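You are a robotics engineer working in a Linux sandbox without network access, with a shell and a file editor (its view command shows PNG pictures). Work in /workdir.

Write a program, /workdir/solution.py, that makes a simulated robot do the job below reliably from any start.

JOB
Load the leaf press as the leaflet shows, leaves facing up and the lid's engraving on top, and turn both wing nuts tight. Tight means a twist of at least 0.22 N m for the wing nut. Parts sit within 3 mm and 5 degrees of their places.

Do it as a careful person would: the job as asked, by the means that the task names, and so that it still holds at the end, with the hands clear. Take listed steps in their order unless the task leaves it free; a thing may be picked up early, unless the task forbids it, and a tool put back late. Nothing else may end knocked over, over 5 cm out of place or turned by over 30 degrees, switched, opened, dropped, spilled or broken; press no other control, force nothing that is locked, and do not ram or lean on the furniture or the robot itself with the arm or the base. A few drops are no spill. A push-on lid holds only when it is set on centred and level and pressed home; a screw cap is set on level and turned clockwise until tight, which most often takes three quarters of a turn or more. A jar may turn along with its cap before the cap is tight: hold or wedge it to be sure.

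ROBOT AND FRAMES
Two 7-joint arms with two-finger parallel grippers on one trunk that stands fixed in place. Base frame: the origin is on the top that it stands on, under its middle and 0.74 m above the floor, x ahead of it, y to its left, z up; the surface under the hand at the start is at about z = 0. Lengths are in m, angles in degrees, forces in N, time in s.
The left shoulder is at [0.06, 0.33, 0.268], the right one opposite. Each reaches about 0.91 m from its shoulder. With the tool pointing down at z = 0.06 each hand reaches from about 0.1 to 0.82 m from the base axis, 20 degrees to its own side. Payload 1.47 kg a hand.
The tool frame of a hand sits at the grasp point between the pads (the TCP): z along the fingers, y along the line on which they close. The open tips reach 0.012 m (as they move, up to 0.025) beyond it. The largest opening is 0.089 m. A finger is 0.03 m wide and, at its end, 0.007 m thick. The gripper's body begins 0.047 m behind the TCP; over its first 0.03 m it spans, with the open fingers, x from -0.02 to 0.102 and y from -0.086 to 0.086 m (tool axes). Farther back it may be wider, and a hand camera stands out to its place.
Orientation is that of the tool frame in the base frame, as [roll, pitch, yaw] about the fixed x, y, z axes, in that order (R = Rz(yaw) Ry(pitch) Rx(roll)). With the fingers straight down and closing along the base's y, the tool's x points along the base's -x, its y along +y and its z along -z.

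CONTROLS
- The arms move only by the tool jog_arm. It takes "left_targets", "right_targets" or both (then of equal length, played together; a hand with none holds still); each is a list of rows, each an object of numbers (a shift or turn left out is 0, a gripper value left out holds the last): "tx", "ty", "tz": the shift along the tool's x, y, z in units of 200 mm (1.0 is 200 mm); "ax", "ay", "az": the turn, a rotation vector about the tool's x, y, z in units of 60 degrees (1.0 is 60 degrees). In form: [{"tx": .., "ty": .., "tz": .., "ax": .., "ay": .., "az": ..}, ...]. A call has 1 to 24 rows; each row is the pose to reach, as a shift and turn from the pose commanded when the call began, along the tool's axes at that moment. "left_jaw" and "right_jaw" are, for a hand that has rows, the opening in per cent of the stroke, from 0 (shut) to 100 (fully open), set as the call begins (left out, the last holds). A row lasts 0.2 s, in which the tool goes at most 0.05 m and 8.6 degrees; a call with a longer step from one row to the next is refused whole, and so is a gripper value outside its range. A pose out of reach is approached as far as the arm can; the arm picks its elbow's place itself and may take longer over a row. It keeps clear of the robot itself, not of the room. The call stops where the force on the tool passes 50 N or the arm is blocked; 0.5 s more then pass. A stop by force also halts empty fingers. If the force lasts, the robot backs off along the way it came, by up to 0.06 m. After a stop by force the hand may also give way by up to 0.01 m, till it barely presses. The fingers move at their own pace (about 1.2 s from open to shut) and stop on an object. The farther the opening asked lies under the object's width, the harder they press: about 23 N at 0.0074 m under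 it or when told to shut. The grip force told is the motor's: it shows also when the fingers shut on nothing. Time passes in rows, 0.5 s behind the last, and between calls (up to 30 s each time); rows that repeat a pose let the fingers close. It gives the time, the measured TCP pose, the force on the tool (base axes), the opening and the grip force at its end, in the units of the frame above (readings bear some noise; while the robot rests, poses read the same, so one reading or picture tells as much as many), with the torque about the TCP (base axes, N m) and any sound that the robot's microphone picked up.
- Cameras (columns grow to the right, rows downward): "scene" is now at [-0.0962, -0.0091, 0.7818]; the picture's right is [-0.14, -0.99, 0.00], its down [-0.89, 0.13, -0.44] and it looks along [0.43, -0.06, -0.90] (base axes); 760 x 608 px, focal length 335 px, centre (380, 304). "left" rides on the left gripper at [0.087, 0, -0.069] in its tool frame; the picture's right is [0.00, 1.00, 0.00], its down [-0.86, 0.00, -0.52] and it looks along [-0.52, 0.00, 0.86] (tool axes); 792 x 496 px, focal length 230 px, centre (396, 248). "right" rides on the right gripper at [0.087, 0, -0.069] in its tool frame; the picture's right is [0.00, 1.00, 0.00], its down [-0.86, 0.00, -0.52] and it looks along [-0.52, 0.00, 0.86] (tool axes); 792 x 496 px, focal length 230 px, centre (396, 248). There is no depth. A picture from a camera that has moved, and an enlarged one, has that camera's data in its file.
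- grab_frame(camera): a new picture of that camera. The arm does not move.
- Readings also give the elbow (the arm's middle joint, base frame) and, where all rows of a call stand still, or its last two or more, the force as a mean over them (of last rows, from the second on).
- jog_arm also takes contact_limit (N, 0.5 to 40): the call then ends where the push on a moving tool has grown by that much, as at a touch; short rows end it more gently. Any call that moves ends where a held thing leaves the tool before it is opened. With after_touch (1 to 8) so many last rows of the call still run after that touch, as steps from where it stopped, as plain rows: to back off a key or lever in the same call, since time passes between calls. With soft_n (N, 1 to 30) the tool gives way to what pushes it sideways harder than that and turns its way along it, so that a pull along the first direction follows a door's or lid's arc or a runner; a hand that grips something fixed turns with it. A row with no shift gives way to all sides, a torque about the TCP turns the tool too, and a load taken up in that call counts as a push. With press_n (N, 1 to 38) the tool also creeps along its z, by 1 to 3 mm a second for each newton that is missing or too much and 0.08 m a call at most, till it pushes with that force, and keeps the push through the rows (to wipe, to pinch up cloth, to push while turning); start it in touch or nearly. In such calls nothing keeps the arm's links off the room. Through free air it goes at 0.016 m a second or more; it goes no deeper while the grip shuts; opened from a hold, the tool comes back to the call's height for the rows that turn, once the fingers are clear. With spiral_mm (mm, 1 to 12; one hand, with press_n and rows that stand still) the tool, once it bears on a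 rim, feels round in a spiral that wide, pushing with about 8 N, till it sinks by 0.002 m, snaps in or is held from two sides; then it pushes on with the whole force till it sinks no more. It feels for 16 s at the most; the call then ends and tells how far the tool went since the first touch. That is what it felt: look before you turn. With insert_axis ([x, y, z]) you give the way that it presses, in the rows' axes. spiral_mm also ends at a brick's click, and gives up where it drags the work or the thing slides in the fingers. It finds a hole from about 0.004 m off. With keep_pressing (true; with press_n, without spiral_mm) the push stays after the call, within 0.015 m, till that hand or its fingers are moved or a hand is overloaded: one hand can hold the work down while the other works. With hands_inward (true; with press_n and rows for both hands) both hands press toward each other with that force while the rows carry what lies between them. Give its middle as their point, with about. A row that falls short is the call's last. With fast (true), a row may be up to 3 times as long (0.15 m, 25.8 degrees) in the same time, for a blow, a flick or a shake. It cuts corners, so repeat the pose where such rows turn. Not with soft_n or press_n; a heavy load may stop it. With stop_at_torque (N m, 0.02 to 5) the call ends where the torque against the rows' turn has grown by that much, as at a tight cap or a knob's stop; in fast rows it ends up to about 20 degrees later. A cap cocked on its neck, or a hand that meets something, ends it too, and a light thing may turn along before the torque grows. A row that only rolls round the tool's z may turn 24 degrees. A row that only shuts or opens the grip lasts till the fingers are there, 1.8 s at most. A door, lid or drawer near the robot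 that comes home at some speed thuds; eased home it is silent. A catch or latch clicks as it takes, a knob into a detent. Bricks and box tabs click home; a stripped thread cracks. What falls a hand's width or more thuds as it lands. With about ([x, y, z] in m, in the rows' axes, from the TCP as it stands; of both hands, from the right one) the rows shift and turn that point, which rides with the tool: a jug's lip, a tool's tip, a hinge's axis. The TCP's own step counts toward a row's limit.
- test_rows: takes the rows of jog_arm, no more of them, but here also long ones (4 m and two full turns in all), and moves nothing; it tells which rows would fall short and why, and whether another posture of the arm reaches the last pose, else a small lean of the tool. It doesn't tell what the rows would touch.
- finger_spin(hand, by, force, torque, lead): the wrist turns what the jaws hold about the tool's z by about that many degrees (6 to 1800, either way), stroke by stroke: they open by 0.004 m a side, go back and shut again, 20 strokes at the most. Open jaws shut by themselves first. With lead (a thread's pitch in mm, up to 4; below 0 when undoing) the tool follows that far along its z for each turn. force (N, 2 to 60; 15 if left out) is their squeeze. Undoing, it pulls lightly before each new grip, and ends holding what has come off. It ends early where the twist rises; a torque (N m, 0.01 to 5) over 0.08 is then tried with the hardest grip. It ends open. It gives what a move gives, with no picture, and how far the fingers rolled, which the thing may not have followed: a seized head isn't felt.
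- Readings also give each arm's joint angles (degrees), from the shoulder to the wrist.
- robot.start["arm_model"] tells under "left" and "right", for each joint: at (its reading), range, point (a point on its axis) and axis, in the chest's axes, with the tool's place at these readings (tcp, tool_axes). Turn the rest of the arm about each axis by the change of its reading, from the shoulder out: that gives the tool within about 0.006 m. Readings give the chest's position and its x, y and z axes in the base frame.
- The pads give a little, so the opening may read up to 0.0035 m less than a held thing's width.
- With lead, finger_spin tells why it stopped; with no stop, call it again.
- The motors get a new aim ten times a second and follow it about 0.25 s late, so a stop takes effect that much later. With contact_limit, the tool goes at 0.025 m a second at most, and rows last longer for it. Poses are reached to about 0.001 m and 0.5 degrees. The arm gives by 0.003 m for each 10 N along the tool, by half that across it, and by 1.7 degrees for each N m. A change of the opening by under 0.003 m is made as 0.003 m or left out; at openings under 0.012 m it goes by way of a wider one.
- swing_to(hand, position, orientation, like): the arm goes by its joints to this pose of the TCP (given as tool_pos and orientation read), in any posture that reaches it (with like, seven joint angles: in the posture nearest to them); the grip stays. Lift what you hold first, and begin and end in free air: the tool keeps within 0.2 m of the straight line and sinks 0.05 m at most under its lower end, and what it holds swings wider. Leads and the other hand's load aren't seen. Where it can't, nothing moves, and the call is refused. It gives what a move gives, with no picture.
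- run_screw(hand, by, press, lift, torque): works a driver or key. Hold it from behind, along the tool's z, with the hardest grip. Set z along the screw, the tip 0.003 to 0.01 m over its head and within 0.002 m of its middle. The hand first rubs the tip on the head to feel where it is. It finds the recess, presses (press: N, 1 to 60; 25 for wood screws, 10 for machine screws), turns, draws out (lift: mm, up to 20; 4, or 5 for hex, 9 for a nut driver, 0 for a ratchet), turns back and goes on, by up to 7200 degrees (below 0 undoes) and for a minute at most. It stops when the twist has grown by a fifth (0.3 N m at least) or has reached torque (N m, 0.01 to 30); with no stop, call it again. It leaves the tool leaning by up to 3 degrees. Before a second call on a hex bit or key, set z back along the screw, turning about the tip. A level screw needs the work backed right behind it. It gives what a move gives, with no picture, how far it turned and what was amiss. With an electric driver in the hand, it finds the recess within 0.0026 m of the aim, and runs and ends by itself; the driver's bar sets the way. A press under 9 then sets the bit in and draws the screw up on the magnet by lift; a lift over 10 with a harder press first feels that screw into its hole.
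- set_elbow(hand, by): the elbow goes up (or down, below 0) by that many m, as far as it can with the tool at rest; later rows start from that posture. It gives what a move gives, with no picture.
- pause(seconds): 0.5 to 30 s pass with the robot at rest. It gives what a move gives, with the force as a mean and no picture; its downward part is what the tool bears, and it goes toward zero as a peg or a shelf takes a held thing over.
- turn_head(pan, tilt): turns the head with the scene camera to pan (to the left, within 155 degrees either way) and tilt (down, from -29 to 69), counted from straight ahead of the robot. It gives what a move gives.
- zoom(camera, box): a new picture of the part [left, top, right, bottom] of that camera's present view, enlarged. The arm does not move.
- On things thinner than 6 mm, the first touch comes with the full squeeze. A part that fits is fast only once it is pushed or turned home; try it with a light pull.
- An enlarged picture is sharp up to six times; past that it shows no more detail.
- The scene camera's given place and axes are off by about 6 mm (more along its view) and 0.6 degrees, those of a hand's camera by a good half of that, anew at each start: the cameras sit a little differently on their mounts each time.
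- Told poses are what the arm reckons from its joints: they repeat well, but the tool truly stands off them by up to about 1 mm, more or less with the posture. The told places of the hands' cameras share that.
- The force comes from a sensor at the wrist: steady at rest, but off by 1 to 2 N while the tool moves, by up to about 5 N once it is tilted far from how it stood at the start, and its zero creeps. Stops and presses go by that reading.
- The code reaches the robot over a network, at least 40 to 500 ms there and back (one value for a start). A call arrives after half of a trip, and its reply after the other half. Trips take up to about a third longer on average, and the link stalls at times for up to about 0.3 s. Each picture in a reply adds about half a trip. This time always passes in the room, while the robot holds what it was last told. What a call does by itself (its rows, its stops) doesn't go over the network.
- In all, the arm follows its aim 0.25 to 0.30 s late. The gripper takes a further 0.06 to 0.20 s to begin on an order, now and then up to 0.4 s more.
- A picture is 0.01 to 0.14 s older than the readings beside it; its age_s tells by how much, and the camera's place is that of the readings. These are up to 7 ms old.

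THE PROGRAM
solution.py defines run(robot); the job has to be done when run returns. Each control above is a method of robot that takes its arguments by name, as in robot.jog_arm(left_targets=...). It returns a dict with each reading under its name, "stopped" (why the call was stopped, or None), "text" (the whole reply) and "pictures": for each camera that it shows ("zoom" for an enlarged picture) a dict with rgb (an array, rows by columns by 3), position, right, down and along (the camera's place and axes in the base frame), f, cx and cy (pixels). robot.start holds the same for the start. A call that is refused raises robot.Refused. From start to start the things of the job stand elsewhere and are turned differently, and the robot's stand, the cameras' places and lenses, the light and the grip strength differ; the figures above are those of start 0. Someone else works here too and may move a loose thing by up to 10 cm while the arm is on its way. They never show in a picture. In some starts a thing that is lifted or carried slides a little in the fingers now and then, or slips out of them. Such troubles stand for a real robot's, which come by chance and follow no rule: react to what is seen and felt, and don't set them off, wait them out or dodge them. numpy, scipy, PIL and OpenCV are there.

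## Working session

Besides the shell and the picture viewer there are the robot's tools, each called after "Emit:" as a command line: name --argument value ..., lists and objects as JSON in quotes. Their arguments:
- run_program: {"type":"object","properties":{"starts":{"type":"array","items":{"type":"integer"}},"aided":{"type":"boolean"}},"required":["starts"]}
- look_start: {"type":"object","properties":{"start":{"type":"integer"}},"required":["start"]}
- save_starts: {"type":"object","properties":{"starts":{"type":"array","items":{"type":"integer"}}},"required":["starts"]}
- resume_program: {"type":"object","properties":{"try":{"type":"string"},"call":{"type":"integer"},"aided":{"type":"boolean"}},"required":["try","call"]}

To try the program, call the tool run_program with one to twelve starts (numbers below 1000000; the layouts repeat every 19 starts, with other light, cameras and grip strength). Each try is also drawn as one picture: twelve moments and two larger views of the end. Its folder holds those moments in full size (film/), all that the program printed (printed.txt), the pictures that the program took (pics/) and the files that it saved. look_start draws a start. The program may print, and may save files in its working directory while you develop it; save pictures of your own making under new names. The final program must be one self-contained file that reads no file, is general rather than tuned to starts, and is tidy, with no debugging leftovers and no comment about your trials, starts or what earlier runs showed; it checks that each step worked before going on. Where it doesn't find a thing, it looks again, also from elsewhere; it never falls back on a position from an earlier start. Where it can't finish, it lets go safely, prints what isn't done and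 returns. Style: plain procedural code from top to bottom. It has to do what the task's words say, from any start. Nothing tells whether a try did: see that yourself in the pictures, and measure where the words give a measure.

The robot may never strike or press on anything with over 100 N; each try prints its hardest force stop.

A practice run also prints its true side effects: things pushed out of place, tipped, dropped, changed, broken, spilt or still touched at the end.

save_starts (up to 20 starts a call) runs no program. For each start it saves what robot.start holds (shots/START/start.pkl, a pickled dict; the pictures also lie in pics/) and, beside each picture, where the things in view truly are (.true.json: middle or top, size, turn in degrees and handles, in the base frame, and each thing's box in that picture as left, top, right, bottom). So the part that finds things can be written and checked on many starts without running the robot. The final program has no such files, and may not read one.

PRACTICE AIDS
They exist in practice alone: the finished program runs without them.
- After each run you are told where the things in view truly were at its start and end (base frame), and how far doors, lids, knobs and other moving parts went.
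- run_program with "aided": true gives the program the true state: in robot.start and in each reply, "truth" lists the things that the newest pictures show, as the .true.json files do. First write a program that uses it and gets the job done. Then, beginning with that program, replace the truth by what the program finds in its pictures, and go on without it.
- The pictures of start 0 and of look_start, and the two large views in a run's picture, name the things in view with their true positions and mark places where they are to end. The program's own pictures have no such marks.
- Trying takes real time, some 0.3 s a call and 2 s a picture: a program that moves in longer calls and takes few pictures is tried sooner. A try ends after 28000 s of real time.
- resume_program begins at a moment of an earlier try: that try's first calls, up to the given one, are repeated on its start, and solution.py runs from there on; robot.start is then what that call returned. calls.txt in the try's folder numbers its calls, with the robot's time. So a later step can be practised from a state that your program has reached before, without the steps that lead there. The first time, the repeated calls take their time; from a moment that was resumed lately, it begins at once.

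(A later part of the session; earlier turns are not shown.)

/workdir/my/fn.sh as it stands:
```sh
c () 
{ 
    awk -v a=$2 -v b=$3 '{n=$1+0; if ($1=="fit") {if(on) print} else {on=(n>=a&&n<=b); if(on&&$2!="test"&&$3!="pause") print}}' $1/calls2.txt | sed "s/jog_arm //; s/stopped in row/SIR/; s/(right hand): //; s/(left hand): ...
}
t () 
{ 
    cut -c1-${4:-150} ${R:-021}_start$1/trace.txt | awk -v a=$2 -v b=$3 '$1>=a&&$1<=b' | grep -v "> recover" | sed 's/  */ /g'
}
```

```bash
cd /workdir/runs; . ../my/fn.sh; R=027; grep -h "run_down {\|tighten [TF]" 027_start2[59]/trace.txt | sed 's/  */ /g'; c 027_start25 690 713 | cut -c1-150
```

```text
 712 1059.1 = tighten True
 714 1061.8 = run_down {0: np.float64(2209.596509331749)}
 978 1452.7 = tighten True
 980 1455.2 = run_down {0: np.float64(2209.596509331749), 1: np.float64(2207.2055851000346)}
 905 1339.6 = tighten True
 907 1342.3 = run_down {0: np.float64(2208.0027925431077)}
1123 1700.8 = tighten True
1125 1704.0 = run_down {0: np.float64(2208.0027925431077), 1: np.float64(2206.299301821693)}
690 1018.3 left n13 {} [345.4,-145.4,105.0] [179.7,-0.2,15.8] F[0.0,0.2,-0.9] T0.01 o0.0459 g0.0 J[53,24,7,107,-4,49,77]  
691 1020.3 left n1 {'left_jaw': 0} [345.3,-145.0,104.7] [179.8,-0.2,15.9] F[-0.4,2.0,-0.9] T0.05 o0.0031 g25.5 J[53,24,7,107,-4,49,78]  
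692 1021.3 left n2 {} [345.4,-145.4,104.6] [179.7,-0.3,15.9] F[-3.1,6.4,9.1] T0.07 o0.0031 g25.5 J[53,24,7,107,-4,49,78]  
693 1024.0 left n11 {'stop_at_torque': 0.15} [348.2,-148.0,105.0] [-179.1,0.5,-164.0] F[2.6,-1.6,6.7] T-0.02 o0.0031 g25.4 J[25,30,38,106,-23,52,-90] 
694 1025.0 left n2 {} [345.6,-145.8,105.0] [-179.7,0.0,-164.2] F[-0.3,-2.0,-0.9] T-0.05 o0.0031 g25.3 J[25,30,39,106,-23,52,-90]  
695 1026.4 left n1 {'left_jaw': 51} [345.7,-145.8,105.0] [-179.8,0.0,-164.2] F[0.1,0.2,-1.2] T0.0 o0.0459 g0.0 J[25,30,39,106,-23,52,-90]  
696 1029.6 left n13 {} [346.4,-144.7,104.5] [-180.0,0.0,15.6] F[0.1,0.3,-0.7] T0.0 o0.0459 g0.2 J[52,24,8,106,-4,50,77]  
697 1031.1 left n1 {'left_jaw': 0} [346.2,-144.9,104.5] [-180.0,0.0,15.5] F[-0.2,-0.7,-0.7] T-0.06 o0.0031 g25.4 J[52,24,8,106,-4,50,77]  
698 1032.1 left n2 {} [346.4,-145.0,104.3] [179.6,0.1,15.5] F[-4.3,6.0,18.5] T-0.03 o0.0031 g25.1 J[52,24,8,107,-4,49,77]  
699 1037.1 left n22 {'stop_at_torque': 0.15} [344.3,-149.6,103.9] [-179.8,-0.8,-74.0] F[-3.8,-1.0,15.9] T0.05 o0.0031 g25.3 J[38,26,24,106,-14,50,-6] 
700 1042.1 left n22 {'stop_at_torque': 0.15} [341.4,-147.5,103.4] [-179.7,0.0,-164.4] F[-7.5,2.8,17.5] T0.07 o0.0031 g25.8 J[26,30,39,106,-23,52,-90] 
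701 1043.2 left n2 {} [345.6,-145.2,103.9] [179.8,0.0,-164.1] F[-1.2,-0.4,-0.9] T0.04 o0.0031 g25.6 J[25,30,38,105,-23,53,-90]  
702 1044.6 left n1 {'left_jaw': 51} [346.1,-145.2,103.9] [179.8,0.0,-164.1] F[0.1,0.2,-1.0] T0.01 o0.0459 g0.1 J[25,30,38,105,-23,53,-90]  
703 1047.8 left n13 {} [345.6,-145.2,104.1] [179.9,-0.3,15.9] F[0.2,0.1,-1.1] T0.01 o0.0459 g0.1 J[52,24,8,106,-4,49,78]  
704 1049.9 left n1 {'left_jaw': 0} [345.6,-145.1,104.0] [179.9,-0.3,15.9] F[0.2,0.2,-0.9] T0.04 o0.0031 g25.2 J[52,24,8,106,-4,49,78]  
705 1050.9 left n2 {} [345.8,-145.5,103.4] [179.5,-0.2,16.0] F[-3.7,5.7,16.7] T0.06 o0.0031 g25.0 J[52,24,8,107,-4,49,78]  
706 1053.2 left n22 {'stop_at_torque': 0.15} [347.2,-143.8,103.7] [180.0,-0.6,-14.3] F[-0.3,2.1,1.7] T-0.02 o0.0031 g25.3 J[47,24,13,107,-8,49,50] SIR
707 1054.2 left n2 {} [347.1,-144.1,103.2] [179.7,-0.8,-14.2] F[-3.9,8.4,19.7] T0.01 o0.0031 g24.9 J[47,24,13,107,-8,49,50]  
708 1055.2 left n2 {} [346.8,-144.4,103.2] [179.8,-0.9,-15.3] F[-2.8,7.9,19.0] T0.07 o0.0031 g25.0 J[47,24,13,107,-8,48,49]  
709 1056.2 left n2 {} [347.0,-144.5,103.2] [179.5,-0.9,-16.6] F[-2.5,6.2,18.0] T0.07 o0.0031 g25.2 J[47,24,14,107,-8,48,48]  
710 1057.2 left n2 {} [347.1,-144.7,103.2] [179.6,-0.9,-17.2] F[-2.7,5.9,17.9] T0.28 o0.0031 g25.6 J[47,24,14,107,-8,48,47]  
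711 1058.2 left n2 {} [347.6,-144.9,103.1] [179.8,-0.9,-18.2] F[-2.7,5.7,17.7] T0.45 o0.0037 g25.5 J[47,24,14,107,-8,49,46]  
712 1059.1 left n2 {} [347.1,-144.5,103.8] [-179.8,-0.6,-18.7] F[1.0,0.7,0.3] T0.26 o0.0037 g24.9 J[47,25,14,107,-8,49,46]  
713 1060.5 left n1 {'left_jaw': 51} [346.5,-144.5,103.2] [-179.8,-0.6,-19.2] F[0.2,0.1,-1.2] T0.01 o0.0459 g0.1 J[47,25,14,107,-8,49,45]  
```

```bash
cd /workdir/my; wc -l parts/*.py; cat parts/a_head.py parts/b_pics.py parts/g_move.py
```

```text
   68 parts/a_head.py
   57 parts/b_pics.py
   94 parts/c_plates.py
  102 parts/d_edges.py
  102 parts/e_nuts.py
   49 parts/f_round.py
  338 parts/g_move.py
  298 parts/h_stock.py
  245 parts/i_handle.py
  459 parts/j_job.py
 1812 total
"""Load the leaf press as its leaflet shows and turn both wing nuts tight."""
from itertools import product

import cv2
import numpy as np
from scipy.ndimage import gaussian_filter, gaussian_filter1d, maximum_filter
from scipy.optimize import least_squares
from scipy.spatial import KDTree
from scipy.spatial.transform import Rotation

LAYERS = ["felt", "red", "yellow", "green", "felt", "lid"]
THICK = {"base": 0.015, "felt": 0.006, "red": 0.005, "yellow": 0.005, "green": 0.005, "lid": 0.012}
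LENGTH, WIDTH = 0.180, 0.054
BOLT_SPACING, BOLT_HEIGHT = 0.140, 0.064
BOARD_LENGTH, BOARD_WIDTH, BOARD_TOP, RISER_TOP = 0.615, 0.300, 0.009, 0.021
WASHER_SIZE, WASHER_THICK = 0.022, 0.004
NUT_SPAN, NUT_HEIGHT, HUB_RADIUS, HUB_HEIGHT = 0.0356, 0.019, 0.00665, 0.0094
NUT_LEANS = (0, 90, 117)  # how a nut rests: upright, on the side of its hub, or on its hub's rim and both wings
WING = np.array([(5.6, 2.6), (12, 4.3), (17.5, 10.9), (17.8, 12.2), (17.2, 17.2), (15.6, 19), (12, 19), (5.6, 9.4)]) / 1000
SIDE = {"left": 1, "right": -1}
SHOULDER = {"left": np.array([0.06, 0.33]), "right": np.array([0.06, -0.33])}
FULL_OPENING, CARRY_HEIGHT = 0.089, 0.13
NUT_GRIP_HEIGHT = 0.0272  # of the TCP over an upright nut's middle: the fingertips stay just above the hub
NUT_OPENING = NUT_SPAN + 0.0105
PITCH, FREE_TURN = 0.001, 2160  # of the thread, and the degrees from the bolt's tip down to the washer
PRESS_DEPTH = 0.006  # aiming so far too low, the arm presses with about 10 N
SEATED, TIGHT = 0.15, 0.35  # N m
UP = np.array([0.0, 0.0, 1.0])

state = {}  # the robot, its newest readings and what has been measured


# ---------------------------------------------------------------- geometry

def turn(axes, angles):
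    return Rotation.from_euler(axes, angles, degrees=True).as_matrix()


def heading(vector):
    return np.degrees(np.arctan2(vector[1], vector[0]))


def wrap(angle, period=360):
    return (angle + period / 2) % period - period / 2


def shifted(thing, step):
    """The thing shifted by step[:3] and turned about its own place by step[3:6], in base axes."""
    return dict(thing, at=thing["at"] + step[:3], axes=Rotation.from_rotvec(step[3:6]).as_matrix() @ thing["axes"])


def from_local(thing, points):
    return thing["at"] + np.asarray(points) @ thing["axes"].T


def to_local(thing, points):
    return (np.asarray(points) - thing["at"]) @ thing["axes"]


def along_ray(eye, point, height):
    """Where the line of sight through a point comes to a height."""
    return eye + (point - eye) * (height - eye[2]) / (point[2] - eye[2])


def tool(hand):
    return {"at": np.array(state[hand + "_tool_pos"]), "axes": turn("xyz", state[hand + "_orientation"])}


# ---------------------------------------------------------------- pictures

def make_view(hand, picture):
    """A white-balanced picture with the camera's told place; state["mount"] holds the correction to that."""
    rgb = (picture["rgb"] * state["gain"][hand]).astype(np.float32)
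    return {"rgb": rgb, "hand": hand, "f": picture["f"], "centre": np.array([picture["cx"], picture["cy"]]),
            "told_at": from_local(tool(hand), state["camera"][hand]),
            "told_axes": np.column_stack([picture["right"], picture["down"], picture["along"]])}


def camera(view, mount=None):
    mount = state["mount"][view["hand"]] if mount is None else mount
    return {"at": view["told_at"] + view["told_axes"] @ mount[:3],
            "axes": view["told_axes"] @ Rotation.from_rotvec(mount[3:]).as_matrix()}


def project(view, points, mount=None):
    local = to_local(camera(view, mount), points)
    return view["centre"] + view["f"] * local[..., :2] / np.maximum(local[..., 2:], 1e-3)


def sample(view, pixels, past_fingers=False):
    """Colours at a 2-D array of pixel places; NaN outside the picture and where the fingers may be in the way."""
    spots = np.clip(pixels - 0.5, -9, 9999).astype(np.float32)
    colours = cv2.remap(view["rgb"], spots, None, cv2.INTER_LINEAR, borderValue=(np.nan,) * 3)
    if not past_fingers:
        colours[pixels[..., 1] - view["centre"][1] > 0.15 * view["f"]] = np.nan
    return colours


def grid(centre, half, step):
    """Level points round a centre, indexed [x, y]."""
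    counts = np.round(np.broadcast_to(half, 2) / step).astype(int)
    x, y = np.meshgrid(*(np.arange(-n, n + 1) * step for n in counts), indexing="ij")
    return centre + np.stack([x, y, 0 * x], -1)


def top_view(views, points):
    """What the views show at a grid of points; later views lie over earlier ones."""
    picture = np.full(points.shape, np.nan, np.float32)
    for view in views:
        pixels = project(view, points)
        middle = np.array(points.shape[:2]) // 2
        shrink = np.linalg.norm(pixels[tuple(middle)] - pixels[tuple(middle + [0, 1])])
        if shrink > 1.2:
            view = dict(view, rgb=cv2.GaussianBlur(view["rgb"], (0, 0), 0.45 * min(shrink, 12)))
        colours = sample(view, pixels)
        picture = np.where(np.isfinite(colours), colours, picture)
    return picture


def peaks(score, spacing, floor, count):
    """Indices of the highest local maxima, best first."""
    found = np.argwhere((score == maximum_filter(score, spacing)) & (score > floor))
    return [tuple(index) for index in found[np.argsort(-score[tuple(found.T)])][:count]]


# ---------------------------------------------------------------- moving the arms

class Trouble(Exception):
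    """A step didn't work out."""


class NoView(Trouble):
    """A hand can't get where it would look from."""


def control(name, **arguments):
    try:
        reply = getattr(state["robot"], name)(**arguments)
    except state["robot"].Refused as refusal:
        raise Trouble(f"{name} was refused: {refusal}") from None
    state.update((key, value) for key, value in reply.items() if key.startswith(tuple(SIDE)))
    return reply


def pointing_down(at, yaw, tilt=0, roll=0):
    """A tool pose. Its camera side faces away from the yaw's direction, and a tilt raises that side."""
    return {"at": np.array(at, float), "axes": turn("z", yaw) @ turn("y", 180 + tilt) @ turn("x", roll)}


def yaw_of(pose):
    return heading(pose["axes"][:, 1]) - 90


def offset(pose, shift):
    return dict(pose, at=pose["at"] + shift)


def backed_off(pose, distance):
    return offset(pose, -distance * pose["axes"][:, 2])


def from_shoulder(hand, at):
    """Distance and bearing of a place from the hand's shoulder, seen from above."""
    way = at[:2] - SHOULDER[hand]
    return np.hypot(*way), heading(way)


def wrist_angle(hand, pose):
    """About where the arm's last joint stands at a pose, in the usual posture."""
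    return SIDE[hand] * wrap(yaw_of(pose) - from_shoulder(hand, pose["at"])[1] - 180)


def crowding(pose):
    """0 where the wrist is well away from the columns that carry the arms; at over 2 neither arm gets there."""
    return max(0.21 - min(from_shoulder(hand, backed_off(pose, 0.27)["at"])[0] for hand in SIDE), 0) / 0.03


def path(hand, goals, stride=0.04, angle=7.5):
    """Poses through the goals. The wrist turns the way that its joint allows; near the shoulder the way curves round it."""
    start, wrist, poses = tool(hand), state[hand + "_joint angles"][6], []
    for leg, goal in enumerate(goals):
        ends = np.array([from_shoulder(hand, pose["at"]) for pose in (start, goal)])
        spin = wrap(yaw_of(goal) - yaw_of(start))
        wrist += SIDE[hand] * (spin - ends[1, 1] + ends[0, 1])
        if abs(wrist) > 180:
            spin, wrist = spin - SIDE[hand] * np.sign(wrist) * 360, wrap(wrist)
        lean = Rotation.from_matrix(start["axes"].T @ turn("z", -spin) @ goal["axes"]).as_rotvec()
        line = np.linspace(start["at"], goal["at"], 50)
        outward = line[:, :2] - SHOULDER[hand]
        line[:, :2] += outward * np.maximum(np.linspace(*np.minimum(ends[:, 0], 0.29), 50) / np.hypot(*outward.T) - 1, 0)[:, None]
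        along = np.r_[0, np.cumsum(np.linalg.norm(np.diff(line, axis=0), axis=1) + 1e-9)]
        if along[-1] < 0.001 and abs(spin) + np.degrees(np.linalg.norm(lean)) < 0.5 and goal is not goals[-1]:
            continue
        rolls = along[-1] < 0.002 and np.linalg.norm(lean) < 0.01 and goal["axes"][2, 2] < -0.9998
        count = int(max(along[-1] / stride, np.hypot(spin, np.degrees(np.linalg.norm(lean))) / (max(angle, 18) if rolls else angle))) + 1
        poses += [{"at": np.array([np.interp(part * along[-1], along, coordinate) for coordinate in line.T]), "leg": leg,
                   "axes": turn("z", part * spin) @ start["axes"] @ Rotation.from_rotvec(part * lean).as_matrix()}
                  for part in np.arange(1, count + 1) / count]
        start = goal
    return poses


def rows(hand, poses):
    start, last, result = tool(hand), np.zeros(3), []
    for pose in poses:
        spin = Rotation.from_matrix(start["axes"].T @ pose["axes"]).as_rotvec(degrees=True)
        last = min(spin, spin * (1 - 360 / max(np.linalg.norm(spin), 1)), key=lambda way: np.linalg.norm(way - last))
        result.append(dict(zip(("tx", "ty", "tz", "ax", "ay", "az"), np.r_[to_local(start, pose["at"]) / 0.2, last / 60].tolist())))
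    return {hand + "_targets": result}


def jog(hand, poses, opening=None, **options):
    """Plays the poses as rows and tells why they were stopped, if they were."""
    if opening is not None:
        options[hand + "_jaw"] = float(np.clip(100 * opening / FULL_OPENING, 0, 100))
    return control("jog_arm", **rows(hand, poses), **options)["stopped"]


def reachable(hand, goals):
    poses = path(hand, goals, 0.2, 45)
    return len(poses) <= 24 and "every row is in reach" in control("test_rows", **rows(hand, poses))["text"]


def move(hand, goals, opening=None):
    """Goes through the goals in as many calls as that takes, and tries once more where the arm falls short."""
    shortfalls = 0
    while shortfalls < 2:
        poses = path(hand, goals)
        part = (poses + poses[-1:] * 2)[:24]
        stop = jog(hand, part, opening)
        if stop:
            raise Trouble(f"the {hand} arm was stopped: {stop}")
        here = tool(hand)
        gaps = [np.linalg.norm(here["at"] - pose["at"]) + 0.03 * np.linalg.norm(here["axes"] - pose["axes"]) for pose in part]
        if len(poses) < 23 and gaps[-1] < 0.005:
            return
        shortfalls += len(poses) < 23 or gaps[-1] > 0.015
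        goals = goals[part[np.argmin(gaps)]["leg"]:]
    raise Trouble(f"the {hand} arm fell short")


def turning_place(hand, pose):
    """The pose moved to the nearest place where the hand can swing round, clear of the leaflet, the columns and the mast."""
    spots = grid(pose["at"], 0.25, 0.01).reshape(-1, 3)
    own, other, mast = (np.hypot(*(spots[:, :2] - foot).T) for foot in (SHOULDER[hand], SHOULDER[other_than(hand)], (0, 0)))
    free = (spots[:, 0] <= state["turning_line"]) & (spots[:, 0] > 0.15) & (own > 0.28) & (other > 0.27) & (mast > 0.21)
    return dict(pose, at=spots[np.argmin(np.linalg.norm(spots - pose["at"], axis=1) + ~free + np.maximum(own - 0.68, 0))])


def route(hand, goal, height=CARRY_HEIGHT, start=None):
    """Goals that lead up, across and down to a pose. Wide turns are made where there is room for them."""
    start = start or tool(hand)
    above = [offset(pose, UP * max(height - pose["at"][2], 0)) for pose in (start, goal)]
    turning = abs(wrap(yaw_of(goal) - yaw_of(start))) > 25 or abs(wrist_angle(hand, goal) - wrist_angle(hand, start)) > 180
    return [above[0], *[turning_place(hand, pose) for pose in above if turning], above[1], goal]


def raise_elbow(hand):
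    """On long ways the elbow tends to sink toward the mast, where the arm would block itself."""
    inward = turn("z", from_shoulder(hand, tool(hand)["at"])[1] - 90 * SIDE[hand])[:2, 0]
    for allowed in (0.11, 0.07, 0.07, 0.07):
        if (state[hand + "_elbow"][:2] - SHOULDER[hand]) @ inward < allowed:
            return
        control("set_elbow", hand=hand, by=0.3)


def travel(hand, goal, opening=None, height=CARRY_HEIGHT):
    goals = route(hand, goal, height)
    if goals[0]["at"][2] > tool(hand)["at"][2] + 0.003:
        move(hand, goals[:1])
    move(hand, goals[1:], opening)
    if goal["at"][2] > CARRY_HEIGHT - 0.001 and lean_of(goal) > 160:
        raise_elbow(hand)


def align(hand, pose, tolerance=0.00035):
    """Corrects the small error with which a pose is reached."""
    for _ in range(5):
        here = tool(hand)
        if np.hypot(*(here["at"] - pose["at"])[:2]) < tolerance and abs(wrap(yaw_of(here) - yaw_of(pose))) < 600 * tolerance:
            return
        jog(hand, path(hand, [pose]) + [pose] * 4)


def feel(hand, shift, limit, stride=0.001):
    """Moves straight on by shift, in short rows, till the push grows by limit. Tells whether it touched."""
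    start = tool(hand)
    count = min(int(np.linalg.norm(shift) / stride) + 1, 24)
    return bool(jog(hand, [offset(start, shift * part / count) for part in range(1, count + 1)], contact_limit=limit))


def set_jaws(hand, opening):
    jog(hand, [tool(hand)], opening)
    return state[hand + "_opening"]


def park(hand):
    """Takes the hand aside, high up, and puts the arm into its usual posture."""
    pose = pointing_down([0.3, 0.42, 0.34] if hand == "left" else [0.25, -0.78, 0.3], 90 * SIDE[hand])
    if np.linalg.norm(tool(hand)["at"] - pose["at"]) < 0.01:
        return
    try:
        travel(hand, pose, height=0.15)
    except Trouble:
        if tool(hand)["at"][2] < CARRY_HEIGHT - 0.005:
            raise
    like = [-SIDE[hand] * from_shoulder(hand, pose["at"])[1], 0, 0, 115, 0, 65, wrist_angle(hand, pose)]
    control("swing_to", hand=hand, position=pose["at"].tolist(), like=[float(angle) for angle in like],
            orientation=Rotation.from_matrix(pose["axes"]).as_euler("xyz", degrees=True).tolist())


def other_than(hand):
    return "left" if hand == "right" else "right"


def use(hand):
    """Gets the other hand out of the way, and this one out of a posture with its wrist flipped over."""
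    park(other_than(hand))
    if state[hand + "_joint angles"][5] < 0 and not state["held"]:
        park(hand)


def hands_for(at):
    """The hands that may reach a place, the better one first. Close to its shoulder an arm is cramped."""
    distance = {hand: from_shoulder(hand, at)[0] for hand in SIDE}
    hands = sorted(SIDE, key=lambda hand: distance[hand] if distance[hand] > 0.2 else 0.7)
    return hands[:1] + [hand for hand in hands[1:] if distance[hand] < 0.76]


# ---------------------------------------------------------------- room for the gripper

def fingertip(opening):
    """How far the fingertips reach beyond the TCP at an opening."""
    return np.interp(opening, [0, 0.013, 0.022, 0.036, 0.053, 0.071, 0.089], [0.0243, 0.0252, 0.0253, 0.0245, 0.0223, 0.0185, 0.0125])


def floor_height(points):
    on_board = np.all(np.abs(to_local(state["board"], points)[..., :2]) < (BOARD_WIDTH / 2, BOARD_LENGTH / 2), -1)
    return on_board * BOARD_TOP


def riser_places():
    return from_local(state["board"], [(x, y, RISER_TOP - BOARD_TOP) for x in (-0.098, 0, 0.098) for y in (-0.212, 0.212)])


def bolt_tips(press):
    return from_local(press, [(end * BOLT_SPACING / 2, 0, BOLT_HEIGHT - THICK["base"]) for end in (-1, 1)])


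def nut_middle(press, end):
    """Where the middle of the nut on a bolt is, going by how far it has been turned."""
    return bolt_tips(press)[end] + UP * (NUT_HEIGHT / 2 - PITCH * min(state["nuts_on"].get(end, 0), FREE_TURN) / 360)


def disc(centre, radius):
    spots = grid(np.zeros(3), radius, radius / 4).reshape(-1, 3)
    return centre + spots[np.linalg.norm(spots, axis=1) <= radius]


def top_points(thing):
    """Points on what a thing shows from above. A plate's or washer's place is the middle of its top face."""
    if thing["kind"] == "nut":
        return from_local(thing, NUT[:, :3])
    if thing["kind"] == "washer":
        return disc(thing["at"], WASHER_SIZE / 2)
    points = from_local(thing, grid(np.zeros(3), (LENGTH / 2, WIDTH / 2), 0.0045).reshape(-1, 3))
    if thing["kind"] != "base":
        return points
    return np.vstack([points + UP * state["stack"], *(disc(tip, 0.003) for tip in bolt_tips(thing)),
                      *(disc(nut_middle(thing, end) + UP * NUT_HEIGHT / 2, 0.017) for end in state["nuts_on"])])


def obstacles(near, without=None):
    """Points on all that stands about a place: things, risers, pegs, the leaflet, the robot's feet and the floor."""
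    board, leaflet = state["board"], state["leaflet"]
    parts = [top_points(thing) for thing in state["things"] if thing is not without]
    bar = grid(np.zeros(3), (0.02, 0.005), 0.005).reshape(-1, 3) @ board["axes"].T
    parts += [place + bar + end * board["axes"][:, 1] for place in riser_places() for end in (-0.045, 0.045)]
    parts += [grid(from_local(board, [-0.095, y, 0.009]), 0.005, 0.005).reshape(-1, 3) for y in (-0.026, 0.026)]
    parts.append(from_local(leaflet, [(0.364 * z, y, z) for z in np.arange(0, 0.27, 0.008) for y in np.arange(-0.5, 0.7, 0.01)]))
    parts += [disc(np.r_[foot, z], radius + 0.02 * (z < 0.02)) for z in (0.015, 0.08, 0.15, 0.22, 0.3, 0.45)
              for foot, radius in ((SHOULDER["left"], 0.045), (SHOULDER["right"], 0.045), ((0, 0), 0.03)) if z <= 0.3 or radius < 0.04]
    for floor in (grid(near * [1, 1, 0], 0.06, 0.002).reshape(-1, 3), grid(near * [1, 1, 0], 0.16, 0.02).reshape(-1, 3)):
        parts.append(floor + np.outer(floor_height(floor), UP))
    points = np.vstack(parts)
    return points[np.hypot(*(points - near)[:, :2].T) < 0.3]


def room(pose, points, opening, width=0.0, margin=0.002):
    """How much farther the gripper could go along its z (below 0: it is too deep) while closing from opening to width."""
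    x, y, z = to_local(pose, points).T
    y, tip = np.abs(y), fingertip(width)
    boxes = [(-0.015, 0.015, width / 2, opening / 2 + thick, tip - rise) for thick, rise in ((0.007, 0), (0.014, 0.017), (0.019, 0.039), (0.033, 0.05))]
    boxes += [(-0.025, 0.025, 0, opening / 2 + 0.04, -0.044), (-0.04, 0.105, 0, 0.05, -0.044), (-0.055, 0.125, 0, 0.055, -0.075)]
    return min(np.min(z[(x > back - margin) & (x < front + margin) & (y > inner - margin) & (y < outer + margin)], initial=1) - end
               for back, front, inner, outer, end in boxes)


# ---------------------------------------------------------------- looking

def photo(hand, box=None):
    """A picture from a hand's camera, or of a part of its view, once the arm has settled."""
    if state.get("settled") != (hand, state[hand + "_joint angles"]):
        control("pause", seconds=0.8)
        state["settled"] = (hand, state[hand + "_joint angles"])
    reply = control("grab_frame", camera=hand) if box is None else control("zoom", camera=hand, box=[float(edge) for edge in box])
    return make_view(hand, *reply["pictures"].values())


def view_from(hand, pose):
    """What the hand's camera would be at a pose of the tool."""
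    axes, f, centre = state["lens"][hand]
    return {"hand": hand, "f": f, "centre": centre, "told_at": from_local(pose, state["camera"][hand]), "told_axes": pose["axes"] @ axes}


def close_up(hand, point, half):
    """An enlarged picture of the level square that reaches half (m) to either side of a point."""
    view = view_from(hand, tool(hand))
    corners, centre = project(view, grid(point, half, half).reshape(-1, 3)), view["centre"]
    size = centre * np.clip(np.max(np.ptp(corners, axis=0) / centre) / 2, 1 / 6, 1)
    middle = np.clip((corners.min(0) + corners.max(0)) / 2, size, 2 * centre - size)
    return photo(hand, np.r_[middle - size, middle + size])


def shows(view, points):
    """Whether all the points lie in the picture and clear of the fingers."""
    right, down = (project(view, points) - view["centre"]).T
    return np.abs(right).max() < view["centre"][0] and -view["centre"][1] < down.min() and down.max() < 0.15 * view["f"]


def with_eye_at(hand, eye, yaw):
    pose = pointing_down(eye, yaw)
    return offset(pose, -pose["axes"] @ state["camera"][hand])


def go_to_first(hand, poses, opening=None):
    """Travels to the first of these poses that is clear and in reach."""
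    tried = 0
    for pose in poses:
        if from_shoulder(hand, pose["at"])[0] > 0.22 and crowding(pose) < 1.5 and room(pose, obstacles(pose["at"]), FULL_OPENING, margin=0.01) > 0.015:
            if reachable(hand, route(hand, pose)):
                return travel(hand, pose, opening)
            tried += 1
            if tried > 25:
                break
    raise NoView(f"the {hand} hand can't get where it would look from")


def look_down_on(hand, point, height, behind=0.0, avoid=(), yaws=range(0, 360, 30), whole=None):
    """Brings the camera as nearly over a point as it can, or so far past it, away from the places to avoid and with the whole in view."""
    use(hand)
    options, yaw_now = [], yaw_of(tool(hand))
    for yaw in yaws:
        for shift in grid(np.zeros(3), 0.5 * height, height / 8).reshape(-1, 3):
            eye = point + UP * height + shift - behind * turn("z", yaw)[:, 0]
            pose = with_eye_at(hand, eye, yaw)
            ahead = (point - eye) @ pose["axes"][:, 0] / height
            if -0.55 < ahead < 0.06 and all(np.linalg.norm(eye - other) > 0.36 * height for other in avoid):
                cut_off = whole is not None and not shows(view_from(hand, pose), whole)
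                options.append((np.linalg.norm(shift) + 0.0002 * (abs(wrist_angle(hand, pose)) + abs(wrap(yaw - yaw_now))) + cut_off, pose))
    go_to_first(hand, [pose for _, pose in sorted(options, key=lambda option: option[0])])
```

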